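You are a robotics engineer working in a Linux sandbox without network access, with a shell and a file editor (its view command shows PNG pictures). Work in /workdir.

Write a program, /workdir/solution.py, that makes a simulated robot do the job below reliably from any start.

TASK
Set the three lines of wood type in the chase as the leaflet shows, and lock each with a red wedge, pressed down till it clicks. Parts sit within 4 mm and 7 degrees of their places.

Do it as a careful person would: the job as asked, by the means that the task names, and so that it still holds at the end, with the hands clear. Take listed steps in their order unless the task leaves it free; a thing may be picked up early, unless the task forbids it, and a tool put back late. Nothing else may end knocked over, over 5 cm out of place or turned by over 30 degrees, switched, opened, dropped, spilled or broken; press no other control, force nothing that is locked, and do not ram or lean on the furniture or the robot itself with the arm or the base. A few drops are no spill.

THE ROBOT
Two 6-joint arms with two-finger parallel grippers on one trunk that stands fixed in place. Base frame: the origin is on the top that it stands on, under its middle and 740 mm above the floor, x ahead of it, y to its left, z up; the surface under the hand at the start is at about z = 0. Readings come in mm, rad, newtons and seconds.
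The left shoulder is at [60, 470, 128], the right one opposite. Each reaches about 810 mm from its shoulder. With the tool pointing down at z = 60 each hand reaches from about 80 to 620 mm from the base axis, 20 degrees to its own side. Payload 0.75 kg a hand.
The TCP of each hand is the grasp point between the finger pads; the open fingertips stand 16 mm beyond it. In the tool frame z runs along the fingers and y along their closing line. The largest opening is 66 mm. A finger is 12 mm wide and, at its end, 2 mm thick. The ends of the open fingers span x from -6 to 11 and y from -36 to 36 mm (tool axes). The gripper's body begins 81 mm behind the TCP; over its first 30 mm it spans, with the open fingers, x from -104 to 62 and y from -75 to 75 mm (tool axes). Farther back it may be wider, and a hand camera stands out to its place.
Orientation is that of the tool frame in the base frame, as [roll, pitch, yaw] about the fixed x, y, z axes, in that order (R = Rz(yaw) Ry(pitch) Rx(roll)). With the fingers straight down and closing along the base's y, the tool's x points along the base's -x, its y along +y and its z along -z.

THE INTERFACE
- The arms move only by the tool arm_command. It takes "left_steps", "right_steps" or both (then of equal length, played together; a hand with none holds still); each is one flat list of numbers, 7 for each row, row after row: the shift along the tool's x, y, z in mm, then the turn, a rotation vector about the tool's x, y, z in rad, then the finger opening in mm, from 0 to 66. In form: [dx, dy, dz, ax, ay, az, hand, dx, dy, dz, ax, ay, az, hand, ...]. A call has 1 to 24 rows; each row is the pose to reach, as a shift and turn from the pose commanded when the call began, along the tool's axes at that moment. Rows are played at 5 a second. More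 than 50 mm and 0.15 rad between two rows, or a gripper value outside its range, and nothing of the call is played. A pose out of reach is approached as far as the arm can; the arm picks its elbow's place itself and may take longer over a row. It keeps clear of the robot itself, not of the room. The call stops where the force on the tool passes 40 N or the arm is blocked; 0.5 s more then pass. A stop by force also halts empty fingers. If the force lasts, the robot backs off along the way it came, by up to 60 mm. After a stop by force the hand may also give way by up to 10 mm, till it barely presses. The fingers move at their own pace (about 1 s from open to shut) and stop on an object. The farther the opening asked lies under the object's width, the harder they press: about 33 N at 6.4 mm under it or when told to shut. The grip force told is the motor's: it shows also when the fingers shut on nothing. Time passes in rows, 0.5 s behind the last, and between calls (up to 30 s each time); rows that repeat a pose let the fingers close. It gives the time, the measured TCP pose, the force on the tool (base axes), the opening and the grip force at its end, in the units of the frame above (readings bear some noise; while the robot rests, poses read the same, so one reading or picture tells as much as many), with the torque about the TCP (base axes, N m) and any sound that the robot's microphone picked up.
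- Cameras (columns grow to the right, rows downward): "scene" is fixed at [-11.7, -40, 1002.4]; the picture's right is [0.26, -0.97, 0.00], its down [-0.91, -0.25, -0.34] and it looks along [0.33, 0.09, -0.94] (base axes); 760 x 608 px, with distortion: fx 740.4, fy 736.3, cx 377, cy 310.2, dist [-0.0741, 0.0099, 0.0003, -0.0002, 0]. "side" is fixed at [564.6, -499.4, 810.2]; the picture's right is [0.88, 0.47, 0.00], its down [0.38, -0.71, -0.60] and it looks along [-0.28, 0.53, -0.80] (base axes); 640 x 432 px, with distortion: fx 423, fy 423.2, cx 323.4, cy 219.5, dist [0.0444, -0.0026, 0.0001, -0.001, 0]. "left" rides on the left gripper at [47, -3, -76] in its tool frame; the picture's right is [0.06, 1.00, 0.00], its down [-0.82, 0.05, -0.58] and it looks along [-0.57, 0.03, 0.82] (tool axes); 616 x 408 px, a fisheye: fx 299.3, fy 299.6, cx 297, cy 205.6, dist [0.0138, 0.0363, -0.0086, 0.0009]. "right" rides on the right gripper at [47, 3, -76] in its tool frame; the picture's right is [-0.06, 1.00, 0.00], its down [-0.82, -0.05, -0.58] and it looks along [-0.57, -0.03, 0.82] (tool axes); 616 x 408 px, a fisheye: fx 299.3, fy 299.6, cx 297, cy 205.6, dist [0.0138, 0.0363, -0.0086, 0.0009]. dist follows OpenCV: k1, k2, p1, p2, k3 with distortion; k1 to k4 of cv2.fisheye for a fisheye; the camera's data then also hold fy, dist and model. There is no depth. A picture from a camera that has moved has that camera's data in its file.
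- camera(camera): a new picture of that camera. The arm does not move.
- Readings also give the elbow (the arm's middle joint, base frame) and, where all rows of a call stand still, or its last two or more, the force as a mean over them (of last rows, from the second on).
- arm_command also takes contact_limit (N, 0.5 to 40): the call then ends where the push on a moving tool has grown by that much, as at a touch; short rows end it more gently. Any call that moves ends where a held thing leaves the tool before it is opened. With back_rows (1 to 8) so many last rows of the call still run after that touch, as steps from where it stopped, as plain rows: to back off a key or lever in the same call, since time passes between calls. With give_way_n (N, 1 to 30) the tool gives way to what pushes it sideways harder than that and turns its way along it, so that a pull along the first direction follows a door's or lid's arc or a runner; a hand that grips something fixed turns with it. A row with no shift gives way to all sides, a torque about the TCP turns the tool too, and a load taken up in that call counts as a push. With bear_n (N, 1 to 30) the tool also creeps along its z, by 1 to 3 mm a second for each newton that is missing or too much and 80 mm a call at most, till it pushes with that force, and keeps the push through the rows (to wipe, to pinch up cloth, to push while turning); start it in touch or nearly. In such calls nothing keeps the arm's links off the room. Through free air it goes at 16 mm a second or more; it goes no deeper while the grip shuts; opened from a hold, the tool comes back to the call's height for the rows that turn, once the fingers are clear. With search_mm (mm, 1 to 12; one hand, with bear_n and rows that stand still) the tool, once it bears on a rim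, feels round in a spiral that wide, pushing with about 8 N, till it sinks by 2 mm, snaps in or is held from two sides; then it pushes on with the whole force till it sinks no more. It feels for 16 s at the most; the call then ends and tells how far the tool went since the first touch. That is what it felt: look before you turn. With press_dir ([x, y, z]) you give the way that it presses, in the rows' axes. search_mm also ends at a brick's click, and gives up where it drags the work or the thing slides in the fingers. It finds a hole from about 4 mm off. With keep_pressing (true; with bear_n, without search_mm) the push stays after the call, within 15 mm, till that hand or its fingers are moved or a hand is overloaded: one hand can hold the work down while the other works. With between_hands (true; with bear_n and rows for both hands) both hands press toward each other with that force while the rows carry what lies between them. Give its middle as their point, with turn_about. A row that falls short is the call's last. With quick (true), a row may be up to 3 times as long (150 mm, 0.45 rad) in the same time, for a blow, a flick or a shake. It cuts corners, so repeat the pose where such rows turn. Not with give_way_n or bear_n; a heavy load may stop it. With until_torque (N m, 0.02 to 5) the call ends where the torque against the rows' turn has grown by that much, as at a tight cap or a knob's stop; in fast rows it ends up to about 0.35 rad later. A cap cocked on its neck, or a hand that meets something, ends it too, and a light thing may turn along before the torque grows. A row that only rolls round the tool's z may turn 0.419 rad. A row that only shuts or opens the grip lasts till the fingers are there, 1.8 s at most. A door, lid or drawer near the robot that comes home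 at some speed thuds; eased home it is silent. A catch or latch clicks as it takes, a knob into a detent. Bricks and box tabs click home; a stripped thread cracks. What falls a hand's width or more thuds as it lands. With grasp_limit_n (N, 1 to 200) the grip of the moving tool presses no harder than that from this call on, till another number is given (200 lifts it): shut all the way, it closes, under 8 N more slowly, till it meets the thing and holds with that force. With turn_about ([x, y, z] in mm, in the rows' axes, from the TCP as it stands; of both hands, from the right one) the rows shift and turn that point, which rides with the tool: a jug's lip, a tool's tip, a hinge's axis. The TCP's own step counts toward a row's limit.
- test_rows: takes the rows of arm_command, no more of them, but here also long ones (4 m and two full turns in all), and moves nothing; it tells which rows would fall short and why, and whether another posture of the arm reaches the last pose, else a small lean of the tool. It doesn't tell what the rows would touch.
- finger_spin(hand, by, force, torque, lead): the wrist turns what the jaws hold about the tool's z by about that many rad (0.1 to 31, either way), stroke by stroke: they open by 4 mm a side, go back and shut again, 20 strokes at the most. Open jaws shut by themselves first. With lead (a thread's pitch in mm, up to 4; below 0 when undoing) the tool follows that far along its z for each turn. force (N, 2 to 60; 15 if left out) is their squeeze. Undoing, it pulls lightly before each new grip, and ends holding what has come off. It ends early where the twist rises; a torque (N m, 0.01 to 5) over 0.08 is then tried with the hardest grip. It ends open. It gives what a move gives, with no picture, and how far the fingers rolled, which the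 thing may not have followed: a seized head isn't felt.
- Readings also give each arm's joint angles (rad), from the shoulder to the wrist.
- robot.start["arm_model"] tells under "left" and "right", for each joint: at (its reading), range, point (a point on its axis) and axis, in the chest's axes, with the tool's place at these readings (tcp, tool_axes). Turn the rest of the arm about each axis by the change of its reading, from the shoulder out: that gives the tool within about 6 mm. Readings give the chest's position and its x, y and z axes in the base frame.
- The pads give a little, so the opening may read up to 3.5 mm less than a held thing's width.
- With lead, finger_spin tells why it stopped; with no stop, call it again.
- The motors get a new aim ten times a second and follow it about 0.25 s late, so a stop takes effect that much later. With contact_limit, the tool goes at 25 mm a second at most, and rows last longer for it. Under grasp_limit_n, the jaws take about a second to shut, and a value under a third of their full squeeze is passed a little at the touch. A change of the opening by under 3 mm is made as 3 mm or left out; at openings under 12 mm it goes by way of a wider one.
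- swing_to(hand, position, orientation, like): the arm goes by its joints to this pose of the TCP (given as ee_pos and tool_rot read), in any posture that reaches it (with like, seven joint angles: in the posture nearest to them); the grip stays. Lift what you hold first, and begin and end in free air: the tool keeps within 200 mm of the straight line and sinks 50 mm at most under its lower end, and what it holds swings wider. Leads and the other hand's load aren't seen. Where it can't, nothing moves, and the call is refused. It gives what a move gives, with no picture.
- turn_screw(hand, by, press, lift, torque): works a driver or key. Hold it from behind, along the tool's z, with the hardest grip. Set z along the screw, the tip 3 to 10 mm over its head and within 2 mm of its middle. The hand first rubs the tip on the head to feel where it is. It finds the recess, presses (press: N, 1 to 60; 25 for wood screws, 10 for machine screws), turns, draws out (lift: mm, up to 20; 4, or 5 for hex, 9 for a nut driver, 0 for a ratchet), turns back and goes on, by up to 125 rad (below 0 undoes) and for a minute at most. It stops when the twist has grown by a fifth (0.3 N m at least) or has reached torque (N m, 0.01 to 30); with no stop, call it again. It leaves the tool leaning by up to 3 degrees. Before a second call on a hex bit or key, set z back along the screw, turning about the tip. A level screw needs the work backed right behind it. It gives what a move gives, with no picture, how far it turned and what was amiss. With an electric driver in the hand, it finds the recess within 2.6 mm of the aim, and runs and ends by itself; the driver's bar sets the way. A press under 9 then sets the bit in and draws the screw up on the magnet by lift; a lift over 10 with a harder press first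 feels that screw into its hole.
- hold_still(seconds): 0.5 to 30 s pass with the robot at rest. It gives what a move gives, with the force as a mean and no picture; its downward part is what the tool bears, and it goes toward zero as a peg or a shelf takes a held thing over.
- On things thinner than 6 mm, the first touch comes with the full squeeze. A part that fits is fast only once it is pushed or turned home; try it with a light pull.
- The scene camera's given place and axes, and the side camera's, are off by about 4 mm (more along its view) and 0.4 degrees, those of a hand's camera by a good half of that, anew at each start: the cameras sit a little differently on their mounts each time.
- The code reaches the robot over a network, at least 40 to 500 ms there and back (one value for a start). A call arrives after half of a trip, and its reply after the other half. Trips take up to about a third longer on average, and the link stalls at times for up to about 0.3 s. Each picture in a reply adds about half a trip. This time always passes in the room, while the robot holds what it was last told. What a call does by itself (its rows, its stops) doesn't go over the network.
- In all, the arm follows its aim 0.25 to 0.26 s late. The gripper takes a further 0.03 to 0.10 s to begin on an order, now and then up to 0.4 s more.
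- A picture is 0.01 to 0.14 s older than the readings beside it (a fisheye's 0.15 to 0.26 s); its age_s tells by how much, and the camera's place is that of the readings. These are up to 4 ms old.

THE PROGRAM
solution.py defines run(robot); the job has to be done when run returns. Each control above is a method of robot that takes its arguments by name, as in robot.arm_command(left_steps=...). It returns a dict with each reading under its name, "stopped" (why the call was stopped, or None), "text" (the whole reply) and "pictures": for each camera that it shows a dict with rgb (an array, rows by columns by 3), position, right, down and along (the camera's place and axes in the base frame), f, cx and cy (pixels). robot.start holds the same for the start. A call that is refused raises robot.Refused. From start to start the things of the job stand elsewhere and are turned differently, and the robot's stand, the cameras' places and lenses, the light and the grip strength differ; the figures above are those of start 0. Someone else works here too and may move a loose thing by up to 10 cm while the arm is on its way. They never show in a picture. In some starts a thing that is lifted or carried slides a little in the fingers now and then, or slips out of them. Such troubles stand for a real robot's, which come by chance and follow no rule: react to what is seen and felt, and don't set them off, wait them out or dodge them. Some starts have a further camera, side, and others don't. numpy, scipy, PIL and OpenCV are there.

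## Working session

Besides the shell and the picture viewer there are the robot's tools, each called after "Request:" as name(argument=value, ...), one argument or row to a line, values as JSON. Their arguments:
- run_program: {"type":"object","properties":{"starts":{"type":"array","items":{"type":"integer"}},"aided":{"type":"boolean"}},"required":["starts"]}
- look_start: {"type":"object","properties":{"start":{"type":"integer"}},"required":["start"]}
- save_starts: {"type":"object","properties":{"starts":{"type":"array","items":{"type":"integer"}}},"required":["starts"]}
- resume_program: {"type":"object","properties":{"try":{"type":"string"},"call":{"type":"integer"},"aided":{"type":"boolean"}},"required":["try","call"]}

Start 0 reads:
time: 0.0
left_ee_pos: [421.6, 279.5, 213.5]
left_tool_rot: [3.134, -0.012, -3.141]
left_ft_force: [0.5, 0.2, -0.6]
left_ft_torque: [0.03, -0.05, 0.0]
left_gripper_width: 66.0
left_grip_force: 0.0
left_joint angles: [0.485, 0.178, 0.0, 1.393, 0.0, 1.587, 0.485]
left_elbow: [159.1, 417.9, 413.1]
right_ee_pos: [286.6, -46.8, 261.6]
right_tool_rot: [-3.127, -0.007, -3.14]
right_ft_force: [-0.4, -0.1, 0.3]
right_ft_torque: [0.01, 0.01, -0.01]
right_gripper_width: 66.0
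right_grip_force: 0.0
right_joint angles: [1.079, 0.524, 0.0, 0.696, 0.0, 1.937, 1.077]
right_elbow: [155.0, -292.1, 357.9]
chest position: [-0.1, 0.1, 128.0]
chest axes: [[1.0, 0.0, 0.0], [0.0, 1.0, 0.0], [0.0, 0.0, 1.0]]
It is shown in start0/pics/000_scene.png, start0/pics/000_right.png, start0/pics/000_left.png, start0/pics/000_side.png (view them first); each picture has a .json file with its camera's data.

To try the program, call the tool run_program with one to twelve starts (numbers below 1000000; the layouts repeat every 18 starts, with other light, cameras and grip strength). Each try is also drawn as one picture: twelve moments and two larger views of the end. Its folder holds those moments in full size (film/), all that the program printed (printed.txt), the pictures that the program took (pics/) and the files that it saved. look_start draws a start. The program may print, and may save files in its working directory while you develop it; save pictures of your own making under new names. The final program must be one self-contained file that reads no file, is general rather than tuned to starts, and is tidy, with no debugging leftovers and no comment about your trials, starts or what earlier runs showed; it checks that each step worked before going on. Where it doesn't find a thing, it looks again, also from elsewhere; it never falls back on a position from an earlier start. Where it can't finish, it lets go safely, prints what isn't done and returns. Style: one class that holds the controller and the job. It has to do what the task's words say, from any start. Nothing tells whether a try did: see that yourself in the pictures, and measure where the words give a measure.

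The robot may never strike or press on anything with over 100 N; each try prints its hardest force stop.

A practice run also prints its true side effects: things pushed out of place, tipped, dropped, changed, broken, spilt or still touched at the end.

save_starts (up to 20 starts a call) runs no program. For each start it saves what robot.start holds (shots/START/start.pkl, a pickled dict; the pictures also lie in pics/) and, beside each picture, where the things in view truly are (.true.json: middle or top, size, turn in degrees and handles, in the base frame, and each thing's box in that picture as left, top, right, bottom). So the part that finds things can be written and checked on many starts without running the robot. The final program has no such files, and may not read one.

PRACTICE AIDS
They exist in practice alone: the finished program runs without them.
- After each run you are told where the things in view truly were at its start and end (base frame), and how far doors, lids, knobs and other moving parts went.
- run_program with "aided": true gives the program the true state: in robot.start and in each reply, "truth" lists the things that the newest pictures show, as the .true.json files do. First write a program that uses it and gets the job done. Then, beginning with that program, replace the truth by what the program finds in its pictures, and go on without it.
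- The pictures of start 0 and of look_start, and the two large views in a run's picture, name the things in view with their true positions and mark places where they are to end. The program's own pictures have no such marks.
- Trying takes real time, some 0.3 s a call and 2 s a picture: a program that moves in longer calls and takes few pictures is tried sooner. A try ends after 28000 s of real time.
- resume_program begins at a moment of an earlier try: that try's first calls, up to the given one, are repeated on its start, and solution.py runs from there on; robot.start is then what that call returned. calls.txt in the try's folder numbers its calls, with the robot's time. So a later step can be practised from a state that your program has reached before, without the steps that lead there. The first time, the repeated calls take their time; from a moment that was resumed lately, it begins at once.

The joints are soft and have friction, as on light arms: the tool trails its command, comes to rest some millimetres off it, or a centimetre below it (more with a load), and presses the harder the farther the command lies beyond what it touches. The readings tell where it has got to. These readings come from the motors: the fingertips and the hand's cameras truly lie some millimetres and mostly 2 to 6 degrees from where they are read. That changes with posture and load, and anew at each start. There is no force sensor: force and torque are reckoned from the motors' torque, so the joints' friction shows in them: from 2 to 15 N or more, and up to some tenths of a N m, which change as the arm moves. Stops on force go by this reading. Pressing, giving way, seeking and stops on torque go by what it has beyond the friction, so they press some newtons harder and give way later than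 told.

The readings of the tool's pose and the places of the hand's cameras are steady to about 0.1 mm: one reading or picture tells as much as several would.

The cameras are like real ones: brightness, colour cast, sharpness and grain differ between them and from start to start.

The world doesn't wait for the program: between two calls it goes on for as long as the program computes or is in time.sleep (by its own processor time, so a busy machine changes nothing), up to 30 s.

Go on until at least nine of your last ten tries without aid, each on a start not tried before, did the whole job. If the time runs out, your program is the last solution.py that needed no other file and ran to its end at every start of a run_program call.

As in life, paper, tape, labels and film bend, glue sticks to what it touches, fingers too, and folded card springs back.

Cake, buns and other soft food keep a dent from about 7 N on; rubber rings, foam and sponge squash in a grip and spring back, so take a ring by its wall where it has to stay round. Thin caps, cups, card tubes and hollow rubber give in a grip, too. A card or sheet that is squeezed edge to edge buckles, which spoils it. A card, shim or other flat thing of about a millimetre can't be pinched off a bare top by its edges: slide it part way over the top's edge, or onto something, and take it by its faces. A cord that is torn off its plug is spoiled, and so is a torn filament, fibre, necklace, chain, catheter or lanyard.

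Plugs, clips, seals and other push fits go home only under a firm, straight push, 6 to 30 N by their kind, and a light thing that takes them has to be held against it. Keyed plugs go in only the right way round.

```bash
cd /workdir; ls -laR . | head -50; for f in start0/pics/*.json; do echo $f; cat $f; echo; done; nproc; free -g; python3 -c "import cv2, scipy, numpy; print(cv2.__version__, scipy.__version__, numpy.__version__)"; pip list 2>/dev/null
```

```text
.:
total 16
drwxr-xr-x  4 agent agent 4096 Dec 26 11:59 .
drwxr-xr-x 22 root  root  4096 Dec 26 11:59 ..
drwxr-xr-x  2 agent agent 4096 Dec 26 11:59 pics
drwxr-xr-x  3 agent agent 4096 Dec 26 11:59 start0

./pics:
total 8
drwxr-xr-x 2 agent agent 4096 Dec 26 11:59 .
drwxr-xr-x 4 agent agent 4096 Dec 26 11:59 ..

./start0:
total 12
drwxr-xr-x 3 agent agent 4096 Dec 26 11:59 .
drwxr-xr-x 4 agent agent 4096 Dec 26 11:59 ..
drwxr-xr-x 2 agent agent 4096 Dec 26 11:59 pics

./start0/pics:
total 1976
drwxr-xr-x 2 agent agent   4096 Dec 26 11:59 .
drwxr-xr-x 3 agent agent   4096 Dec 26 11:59 ..
-rw-r--r-- 1 agent agent    269 Jan  1  1970 000_left.json
-rw-r--r-- 1 agent agent 374445 Jan  1  1970 000_left.png
-rw-r--r-- 1 agent agent    272 Jan  1  1970 000_right.json
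-rw-r--r-- 1 agent agent 384424 Jan  1  1970 000_right.png
-rw-r--r-- 1 agent agent    275 Jan  1  1970 000_scene.json
-rw-r--r-- 1 agent agent 755739 Jan  1  1970 000_scene.png
-rw-r--r-- 1 agent agent    270 Jan  1  1970 000_side.json
-rw-r--r-- 1 agent agent 479065 Jan  1  1970 000_side.png
start0/pics/000_left.json
{"position": [376.7, 276.8, 289.7], "right": [-0.0598, 0.9982, 0.0076], "down": [0.8239, 0.0451, 0.5649], "along": [0.5636, 0.04, -0.8251], "f": 299.3, "cx": 297.0, "cy": 205.6, "fy": 299.6, "dist": [0.0138, 0.0363, -0.0086, 0.0009], "model": "fisheye", "age_s": 0.233}
start0/pics/000_right.json
{"position": [240.6, -42.3, 337.5], "right": [0.0584, 0.9982, -0.0133], "down": [0.8211, -0.0404, 0.5693], "along": [0.5677, -0.0441, -0.822], "f": 299.3, "cx": 297.0, "cy": 205.6, "fy": 299.6, "dist": [0.0138, 0.0363, -0.0086, 0.0009], "model": "fisheye", "age_s": 0.188}
start0/pics/000_scene.json
{"position": [-11.7, -40.0, 1002.4], "right": [0.2619, -0.9651, 0.0], "down": [-0.9079, -0.2464, -0.3392], "along": [0.3273, 0.0888, -0.9407], "f": 740.4, "cx": 377.0, "cy": 310.2, "fy": 736.3, "dist": [-0.0741, 0.0099, 0.0003, -0.0002, 0], "model": "radial", "age_s": 0.042}
start0/pics/000_side.json
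{"position": [564.6, -499.4, 810.2], "right": [0.8821, 0.4711, 0.0], "down": [0.3776, -0.707, -0.598], "along": [-0.2817, 0.5275, -0.8015], "f": 423.0, "cx": 323.4, "cy": 219.5, "fy": 423.2, "dist": [0.0444, -0.0026, 0.0001, -0.001, 0], "model": "radial", "age_s": 0.04}
2
               total        used        free      shared  buff/cache   available
Mem:               3           0           3           0           0           3
Swap:              0           0           0
4.12.0 1.16.1 2.3.5
```

View /workdir/start0/pics/000_scene.png

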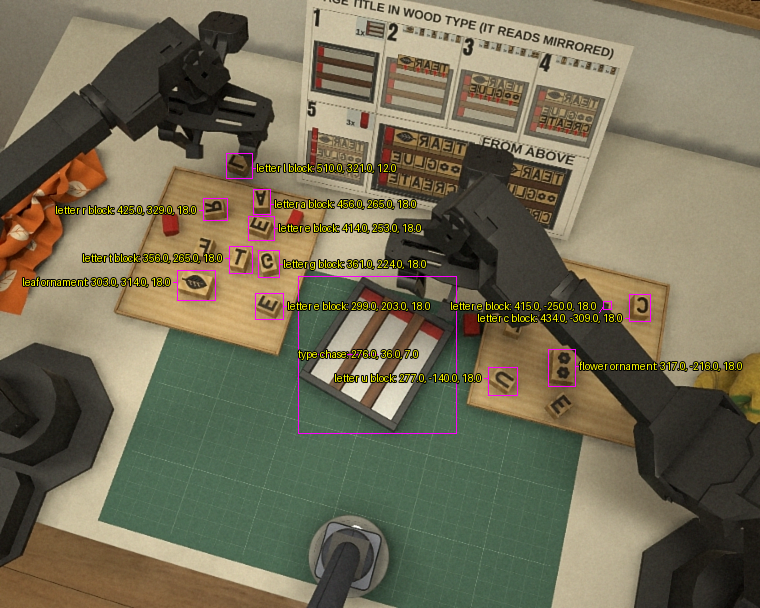

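View /workdir/start0/pics/000_right.png

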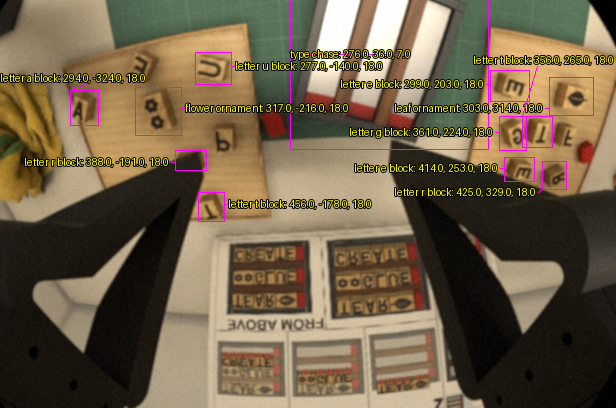

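View /workdir/start0/pics/000_left.png

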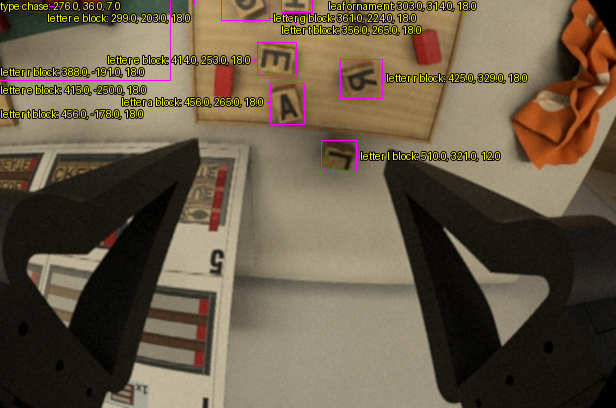

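View /workdir/start0/pics/000_side.png

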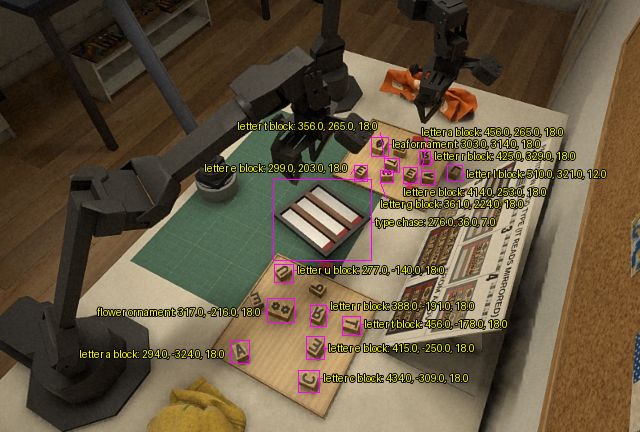

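Request:
save_starts(
  starts=[0,1,2,3,4,5,6,7,8,9,10,11,12,13,14,15,16,17],
)

```text
shots/0: start.pkl, pics/000_scene.true.json, pics/000_right.true.json, pics/000_left.true.json, pics/000_side.true.json
shots/1: start.pkl, pics/000_scene.true.json, pics/000_right.true.json, pics/000_left.true.json, pics/000_side.true.json
shots/2: start.pkl, pics/000_scene.true.json, pics/000_right.true.json, pics/000_left.true.json, pics/000_side.true.json
shots/3: start.pkl, pics/000_scene.true.json, pics/000_right.true.json, pics/000_left.true.json, pics/000_side.true.json
shots/4: start.pkl, pics/000_scene.true.json, pics/000_right.true.json, pics/000_left.true.json, pics/000_side.true.json
shots/5: start.pkl, pics/000_scene.true.json, pics/000_right.true.json, pics/000_left.true.json, pics/000_side.true.json
shots/6: start.pkl, pics/000_scene.true.json, pics/000_right.true.json, pics/000_left.true.json, pics/000_side.true.json
shots/7: start.pkl, pics/000_scene.true.json, pics/000_right.true.json, pics/000_left.true.json, pics/000_side.true.json
shots/8: start.pkl, pics/000_scene.true.json, pics/000_right.true.json, pics/000_left.true.json, pics/000_side.true.json
shots/9: start.pkl, pics/000_scene.true.json, pics/000_right.true.json, pics/000_left.true.json, pics/000_side.true.json
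shots/10: start.pkl, pics/000_scene.true.json, pics/000_right.true.json, pics/000_left.true.json, pics/000_side.true.json
shots/11: start.pkl, pics/000_scene.true.json, pics/000_right.true.json, pics/000_left.true.json, pics/000_side.true.json
shots/12: start.pkl, pics/000_scene.true.json, pics/000_right.true.json, pics/000_left.true.json, pics/000_side.true.json
shots/13: start.pkl, pics/000_scene.true.json, pics/000_right.true.json, pics/000_left.true.json, pics/000_side.true.json
shots/14: start.pkl, pics/000_scene.true.json, pics/000_right.true.json, pics/000_left.true.json, pics/000_side.true.json
shots/15: start.pkl, pics/000_scene.true.json, pics/000_right.true.json, pics/000_left.true.json, pics/000_side.true.json
shots/16: start.pkl, pics/000_scene.true.json, pics/000_right.true.json, pics/000_left.true.json, pics/000_side.true.json
shots/17: start.pkl, pics/000_scene.true.json, pics/000_right.true.json, pics/000_left.true.json, pics/000_side.true.json
```

Request:
look_start(
  start=1,
)

```text
time: 0.0
left_ee_pos: [416.1, 280.3, 214.5]
left_tool_rot: [3.135, -0.009, -3.141]
left_ft_force: [1.1, -0.3, -0.1]
left_ft_torque: [0.0, -0.01, 0.03]
left_gripper_width: 65.9
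left_grip_force: 0.0
left_joint angles: [0.49, 0.157, 0.0, 1.417, -0.002, 1.58, 0.489]
left_elbow: [153.1, 419.9, 415.1]
right_ee_pos: [331.0, -124.9, 213.0]
right_tool_rot: [-3.133, -0.011, -3.14]
right_ft_force: [0.6, 0.3, 0.0]
right_ft_torque: [0.03, 0.02, -0.01]
right_gripper_width: 65.9
right_grip_force: 0.0
right_joint angles: [0.904, 0.286, 0.0, 1.239, 0.003, 1.63, 0.902]
right_elbow: [148.0, -359.0, 398.9]
chest position: [-0.0, 0.1, 128.1]
chest axes: [[1.0, 0.0, 0.0], [0.0, 1.0, 0.0], [0.0, 0.0, 1.0]]
pictures: runs/002_start1/pics/000_scene.png, runs/002_start1/pics/000_right.png, runs/002_start1/pics/000_left.png, runs/002_start1/pics/000_side.png
```

```bash
cd /workdir; ls shots/0 shots/0/pics; cat shots/0/pics/000_scene.true.json; echo; python3 -c "
import pickle
d=pickle.load(open('shots/0/start.pkl','rb'))
for k,v in d.items():
    if k=='pictures':
        for c,p in v.items(): print(c,{a:(b.shape if a=='rgb' else b) for a,b in p.items()})
    else: print(k,v)
"
```

```text
shots/0:
pics
start.pkl

shots/0/pics:
000_left.json
000_left.png
000_left.true.json
000_right.json
000_right.png
000_right.true.json
000_scene.json
000_scene.png
000_scene.true.json
000_side.json
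000_side.png
000_side.true.json
{"time_s": 0.0, "things": [{"name": "type chase", "centre": [276.0, 36.0, 7.0], "size": [174.0, 154.0, 14.0], "yaw": 164.0, "tilt": 0, "foot_top_z": [0.0, 14.0], "box": [298, 276, 456, 433]}, {"name": "letter t block", "centre": [456.0, -178.0, 18.0], "size": [22.0, 30.0, 23.0], "yaw": -80.0, "tilt": 0, "foot_top_z": [6.0, 29.0]}, {"name": "letter e block", "centre": [414.0, 253.0, 18.0], "size": [22.0, 30.0, 23.0], "yaw": 174.0, "tilt": 0, "foot_top_z": [6.0, 29.0], "box": [248, 216, 274, 240]}, {"name": "letter a block", "centre": [294.0, -324.0, 18.0], "size": [22.0, 30.0, 23.0], "yaw": 56.0, "tilt": 0, "foot_top_z": [6.0, 29.0]}, {"name": "letter r block", "centre": [425.0, 329.0, 18.0], "size": [22.0, 30.0, 23.0], "yaw": -155.0, "tilt": 0, "foot_top_z": [6.0, 29.0], "box": [203, 198, 227, 220]}, {"name": "leaf ornament", "centre": [303.0, 314.0, 18.0], "size": [44.0, 30.0, 23.0], "yaw": 89.0, "tilt": 0, "foot_top_z": [6.0, 29.0], "box": [177, 270, 215, 300]}, {"name": "flower ornament", "centre": [317.0, -216.0, 18.0], "size": [44.0, 30.0, 23.0], "yaw": -174.0, "tilt": 0, "foot_top_z": [6.0, 29.0], "box": [548, 349, 575, 386]}, {"name": "letter g block", "centre": [361.0, 224.0, 18.0], "size": [22.0, 30.0, 23.0], "yaw": 120.0, "tilt": 0, "foot_top_z": [6.0, 29.0], "box": [258, 250, 279, 277]}, {"name": "letter l block", "centre": [510.0, 321.0, 12.0], "size": [22.0, 30.0, 23.0], "yaw": 173.0, "tilt": 0, "foot_top_z": [0.0, 23.0], "box": [226, 153, 252, 178]}, {"name": "letter u block", "centre": [277.0, -140.0, 18.0], "size": [22.0, 30.0, 23.0], "yaw": 159.0, "tilt": 0, "foot_top_z": [6.0, 29.0], "box": [488, 367, 517, 395]}, {"name": "letter e block", "centre": [415.0, -250.0, 18.0], "size": [22.0, 30.0, 23.0], "yaw": -5.0, "tilt": 0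, "foot_top_z": [6.0, 29.0], "box": [603, 301, 611, 309]}, {"name": "letter c block", "centre": [434.0, -309.0, 18.0], "size": [22.0, 30.0, 23.0], "yaw": -84.0, "tilt": 0, "foot_top_z": [6.0, 29.0], "box": [629, 294, 650, 321]}, {"name": "letter r block", "centre": [388.0, -191.0, 18.0], "size": [22.0, 30.0, 23.0], "yaw": -178.0, "tilt": 0, "foot_top_z": [6.0, 29.0]}, {"name": "letter e block", "centre": [299.0, 203.0, 18.0], "size": [22.0, 30.0, 23.0], "yaw": 171.0, "tilt": 0, "foot_top_z": [6.0, 29.0], "box": [255, 293, 283, 319]}, {"name": "letter a block", "centre": [456.0, 265.0, 18.0], "size": [22.0, 30.0, 23.0], "yaw": 108.0, "tilt": 0, "foot_top_z": [6.0, 29.0], "box": [253, 189, 270, 214]}, {"name": "letter t block", "centre": [356.0, 265.0, 18.0], "size": [22.0, 30.0, 23.0], "yaw": -89.0, "tilt": 0, "foot_top_z": [6.0, 29.0], "box": [229, 246, 252, 273]}]}
stopped None
text time: 0.0
left_ee_pos: [421.6, 279.5, 213.5]
left_tool_rot: [3.134, -0.012, -3.141]
left_ft_force: [0.5, 0.2, -0.6]
left_ft_torque: [0.03, -0.05, 0.0]
left_gripper_width: 66.0
left_grip_force: 0.0
left_joint angles: [0.485, 0.178, 0.0, 1.393, 0.0, 1.587, 0.485]
left_elbow: [159.1, 417.9, 413.1]
right_ee_pos: [286.6, -46.8, 261.6]
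right_tool_rot: [-3.127, -0.007, -3.14]
right_ft_force: [-0.4, -0.1, 0.3]
right_ft_torque: [0.01, 0.01, -0.01]
right_gripper_width: 66.0
right_grip_force: 0.0
right_joint angles: [1.079, 0.524, 0.0, 0.696, 0.0, 1.937, 1.077]
right_elbow: [155.0, -292.1, 357.9]
chest position: [-0.1, 0.1, 128.0]
chest axes: [[1.0, 0.0, 0.0], [0.0, 1.0, 0.0], [0.0, 0.0, 1.0]]
time 0.0
left_ee_pos [421.6, 279.5, 213.5]
left_tool_rot [3.134, -0.012, -3.141]
left_ft_force [0.5, 0.2, -0.6]
left_ft_torque [0.03, -0.05, 0.0]
left_gripper_width 66.0
left_grip_force 0.0
left_joint angles [0.485, 0.178, 0.0, 1.393, 0.0, 1.587, 0.485]
left_elbow [159.1, 417.9, 413.1]
right_ee_pos [286.6, -46.8, 261.6]
right_tool_rot [-3.127, -0.007, -3.14]
right_ft_force [-0.4, -0.1, 0.3]
right_ft_torque [0.01, 0.01, -0.01]
right_gripper_width 66.0
right_grip_force 0.0
right_joint angles [1.079, 0.524, 0.0, 0.696, 0.0, 1.937, 1.077]
right_elbow [155.0, -292.1, 357.9]
chest position [-0.1, 0.1, 128.0]
chest axes [[1.0, 0.0, 0.0], [0.0, 1.0, 0.0], [0.0, 0.0, 1.0]]
scene {'position': array([ -11.7,  -40. , 1002.4]), 'right': array([ 0.2619, -0.9651,  0.    ]), 'down': array([-0.9079, -0.2464, -0.3392]), 'along': array([ 0.3273,  0.0888, -0.9407]), 'f': 740.4, 'cx': 377.0, 'cy': 310.2, 'fy': 736.3, 'dist': array([-0.0741,  0.0099,  0.0003, -0.0002,  0.    ]), 'model': 'radial', 'age_s': 0.042, 'rgb': (608, 760, 3)}
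right {'position': array([240.6, -42.3, 337.5]), 'right': array([ 0.0584,  0.9982, -0.0133]), 'down': array([ 0.8211, -0.0404,  0.5693]), 'along': array([ 0.5677, -0.0441, -0.822 ]), 'f': 299.3, 'cx': 297.0, 'cy': 205.6, 'fy': 299.6, 'dist': array([ 0.0138,  0.0363, -0.0086,  0.0009]), 'model': 'fisheye', 'age_s': 0.188, 'rgb': (408, 616, 3)}
left {'position': array([376.7, 276.8, 289.7]), 'right': array([-0.0598,  0.9982,  0.0076]), 'down': array([0.8239, 0.0451, 0.5649]), 'along': array([ 0.5636,  0.04  , -0.8251]), 'f': 299.3, 'cx': 297.0, 'cy': 205.6, 'fy': 299.6, 'dist': array([ 0.0138,  0.0363, -0.0086,  0.0009]), 'model': 'fisheye', 'age_s': 0.233, 'rgb': (408, 616, 3)}
side {'position': array([ 564.6, -499.4,  810.2]), 'right': array([0.8821, 0.4711, 0.    ]), 'down': array([ 0.3776, -0.707 , -0.598 ]), 'along': array([-0.2817,  0.5275, -0.8015]), 'f': 423.0, 'cx': 323.4, 'cy': 219.5, 'fy': 423.2, 'dist': array([ 0.0444, -0.0026,  0.0001, -0.001 ,  0.    ]), 'model': 'radial', 'age_s': 0.04, 'rgb': (432, 640, 3)}
arm_model {'left': {'at': [0.48468, 0.1775, 0.0, 1.39207, -0.00017, 1.5865, 0.4845], 'range': [[-3.05433, 3.05433], [-1.81514, 1.22173], [0.0, 0.0], [0.03491, 3.10669], [-3.05433, 3.05433], [-1.8326, 2.19911], [-3.05433, 3.05433]], 'point': [[60.0, 470.0, -48.0], [60.0, 470.0, 0.0], [60.0, 470.0, 0.0], [158.7, 418.0, 284.8], [335.7, 324.8, 285.1], [424.2, 278.2, 285.2], [422.8, 279.0, 180.4]], 'axis': [[0.0, 0.0, -1.0], [0.4659, 0.8848, 0.0], [0.0, 0.0, 0.0], [0.4659, 0.8848, 0.0], [-0.8848, 0.4659, -0.0012], [0.4659, 0.8848, 0.0001], [0.0128, -0.0069, 0.9999]], 'slides': [False, False, False, False, False, False, False], 'tcp': [421.7, 279.6, 85.5], 'tool_axes': [[-0.9999, -0.0006, 0.012], [-0.0005, 1.0, 0.0069], [-0.012, 0.0069, -0.9999]]}, 'right': {'at':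 [1.07931, 0.52273, 0.0, 0.69674, 0.00035, 1.93714, 1.07704], 'range': [[-3.05433, 3.05433], [-1.81514, 1.22173], [0.0, 0.0], [0.03491, 3.10669], [-3.05433, 3.05433], [-1.8326, 2.19911], [-3.05433, 3.05433]], 'point': [[60.0, -470.0, -48.0], [60.0, -470.0, 0.0], [60.0, -470.0, 0.0], [155.0, -292.5, 230.2], [243.7, -126.9, 299.1], [288.0, -44.1, 333.5], [287.2, -45.5, 228.7]], 'axis': [[0.0, 0.0, 1.0], [-0.8816, 0.472, 0.0], [0.0, 0.0, 0.0], [-0.8816, 0.472, 0.0], [0.4431, 0.8278, 0.3441], [-0.8817, 0.4719, 0.0003], [-0.0074, -0.0132, -0.9999]], 'slides': [False, False, False, False, False, False, False], 'tcp': [286.6, -46.8, 133.8], 'tool_axes': [[-1.0, -0.0014, 0.0066], [-0.0015, 0.9999, -0.0132], [-0.0066, -0.0132, -0.9999]]}}
```

View /workdir/runs/002_start1/pics/000_scene.png

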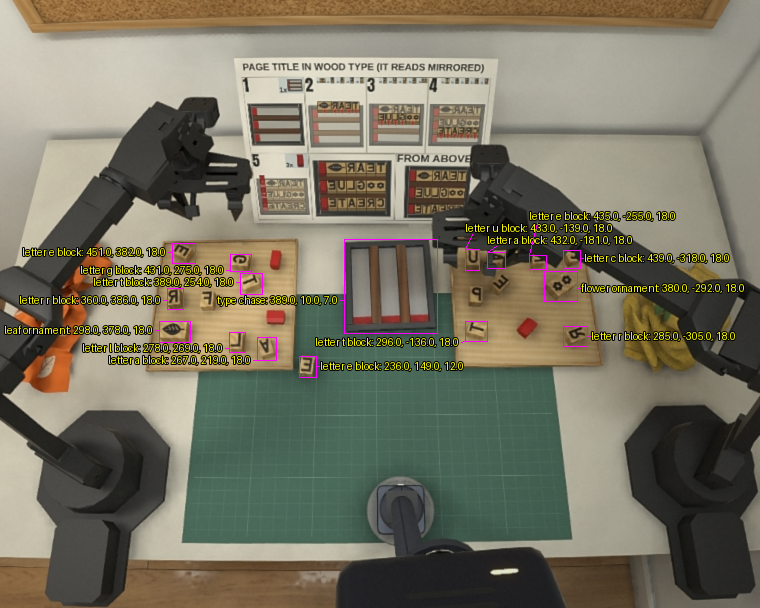

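```bash
cd /workdir; mkdir -p tmp; python3 -c "
import cv2, numpy as np
for k in range(3):
    ims=[cv2.imread(f'shots/{i}/pics/000_scene.png') for i in range(6*k,6*k+6)]
    print([im.shape for im in ims])
    ims=[cv2.resize(im,(760,608)) for im in ims]
    cv2.imwrite(f'tmp/m{k}.png',np.vstack([np.hstack(ims[:3]),np.hstack(ims[3:])]))
"
python3 -c "
import pickle,json
for i in range(18):
    d=pickle.load(open(f'/workdir/shots/{i}/start.pkl','rb'))
    print(i,list(d['pictures']), d['left_ee_pos'], d['right_ee_pos'], d['pictures']['scene']['position'], d['pictures']['scene']['f'], d['pictures']['left']['f'],d['pictures']['left']['rgb'].shape)
    t=json.load(open(f'/workdir/shots/{i}/pics/000_scene.true.json'))['things']
    print('   ',[ (x['centre'],x['yaw']) for x in t if 'chase' in x['name']], len(t))
"
```

```text
[(608, 760, 3), (608, 760, 3), (608, 760, 3), (608, 760, 3), (608, 760, 3), (608, 760, 3)]
[(608, 760, 3), (608, 760, 3), (608, 760, 3), (608, 760, 3), (608, 760, 3), (608, 760, 3)]
[(608, 760, 3), (608, 760, 3), (608, 760, 3), (608, 760, 3), (608, 760, 3), (608, 760, 3)]
0 ['scene', 'right', 'left', 'side'] [421.6, 279.5, 213.5] [286.6, -46.8, 261.6] [ -11.7  -40.  1002.4] 740.4 299.3 (408, 616, 3)
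    [([276.0, 36.0, 7.0], 164.0)] 16
1 ['scene', 'right', 'left', 'side'] [416.1, 280.3, 214.5] [331.0, -124.9, 213.0] [-81.   38.8 997.7] 616.4 299.3 (408, 616, 3)
    [([389.0, 10.0, 7.0], 2.0)] 16
2 ['scene', 'right', 'left', 'side'] [300.0, 189.1, 280.5] [342.9, -87.9, 213.2] [ -20.8  -46.7 1000.7] 676.3 299.3 (408, 616, 3)
    [([311.0, 33.0, 7.0], 94.0)] 16
3 ['scene', 'right', 'left', 'side'] [349.1, 60.1, 212.1] [363.0, -207.5, 214.4] [ 510.9 -205.6 1394.1] 738.9 299.3 (408, 616, 3)
    [([393.0, -68.0, 7.0], -86.0)] 16
4 ['scene', 'right', 'left', 'side'] [330.5, 128.4, 212.0] [330.2, -128.2, 212.3] [ 434.3  436.5 1336.7] 763.9 299.3 (408, 616, 3)
    [([375.0, 20.0, 7.0], -81.0)] 16
5 ['scene', 'right', 'left', 'side'] [343.8, 86.0, 212.7] [411.9, -310.6, 214.1] [  27.9 -261.3 1008.3] 739.9 299.3 (408, 616, 3)
    [([364.0, -56.0, 7.0], 176.0)] 16
6 ['scene', 'right', 'left', 'side'] [296.1, 194.0, 293.2] [350.3, -50.7, 212.1] [ 435.7   84.4 1410.1] 763.9 299.3 (408, 616, 3)
    [([261.0, 68.0, 7.0], 179.0)] 16
7 ['scene', 'right', 'left', 'side'] [347.0, 72.6, 211.8] [304.5, -180.7, 266.5] [ -59.2 -446.7 1311.8] 763.9 299.3 (408, 616, 3)
    [([328.0, -42.0, 7.0], -87.0)] 16
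8 ['scene', 'right', 'left', 'side'] [278.0, 220.0, 297.7] [340.2, -99.0, 212.5] [ 397.5  169.4 1427.3] 703.9 299.3 (408, 616, 3)
    [([260.0, 36.0, 7.0], 79.0)] 16
9 ['scene', 'right', 'left', 'side'] [377.8, 179.5, 214.3] [346.3, -72.8, 212.3] [ -15.6 -134.3 1004.9] 654.1 299.3 (408, 616, 3)
    [([289.0, 42.0, 7.0], -178.0)] 16
10 ['scene', 'right', 'left', 'side'] [373.7, 189.3, 213.9] [341.9, -94.0, 257.1] [ -82.5  -70.1 1049.9] 658.4 299.3 (408, 616, 3)
    [([372.0, 27.0, 7.0], -1.0)] 16
11 ['scene', 'right', 'left', 'side'] [334.7, 116.5, 212.8] [338.0, -105.1, 233.4] [512.3 188.3 998.2] 624.3 299.3 (408, 616, 3)
    [([367.0, -6.0, 7.0], -85.0)] 16
12 ['scene', 'right', 'left', 'side'] [304.4, 182.5, 274.8] [280.0, -74.8, 251.1] [ 567.5   11.6 1387.9] 763.9 299.3 (408, 616, 3)
    [([351.0, 47.0, 7.0], 85.0)] 16
13 ['scene', 'right', 'left', 'side'] [335.7, 113.7, 213.3] [325.8, -139.7, 245.7] [ 600.5   49.2 1038.8] 749.6 299.3 (408, 616, 3)
    [([306.0, 34.0, 7.0], 54.0)] 16
14 ['scene', 'right', 'left', 'side'] [327.7, 133.7, 213.6] [263.8, -119.6, 213.8] [ 587.8 -227.  1360.3] 763.9 299.3 (408, 616, 3)
    [([338.0, -63.0, 7.0], 70.0)] 16
15 ['scene', 'right', 'left', 'side'] [301.7, 187.0, 280.3] [338.0, -105.4, 212.6] [ 606.5 -171.5 1327.9] 763.9 299.3 (408, 616, 3)
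    [([297.0, 42.0, 7.0], -162.0)] 16
16 ['scene', 'right', 'left', 'side'] [411.1, 271.9, 214.2] [338.8, -104.2, 253.0] [ 436.4 -179.4 1025.8] 549.8 299.3 (408, 616, 3)
    [([263.0, 36.0, 7.0], -78.0)] 16
17 ['scene', 'right', 'left', 'side'] [320.4, 151.8, 237.7] [328.0, -134.0, 238.6] [ -76.1  -33.5 1010. ] 763.9 299.3 (408, 616, 3)
    [([307.0, 43.0, 7.0], 171.0)] 16
```

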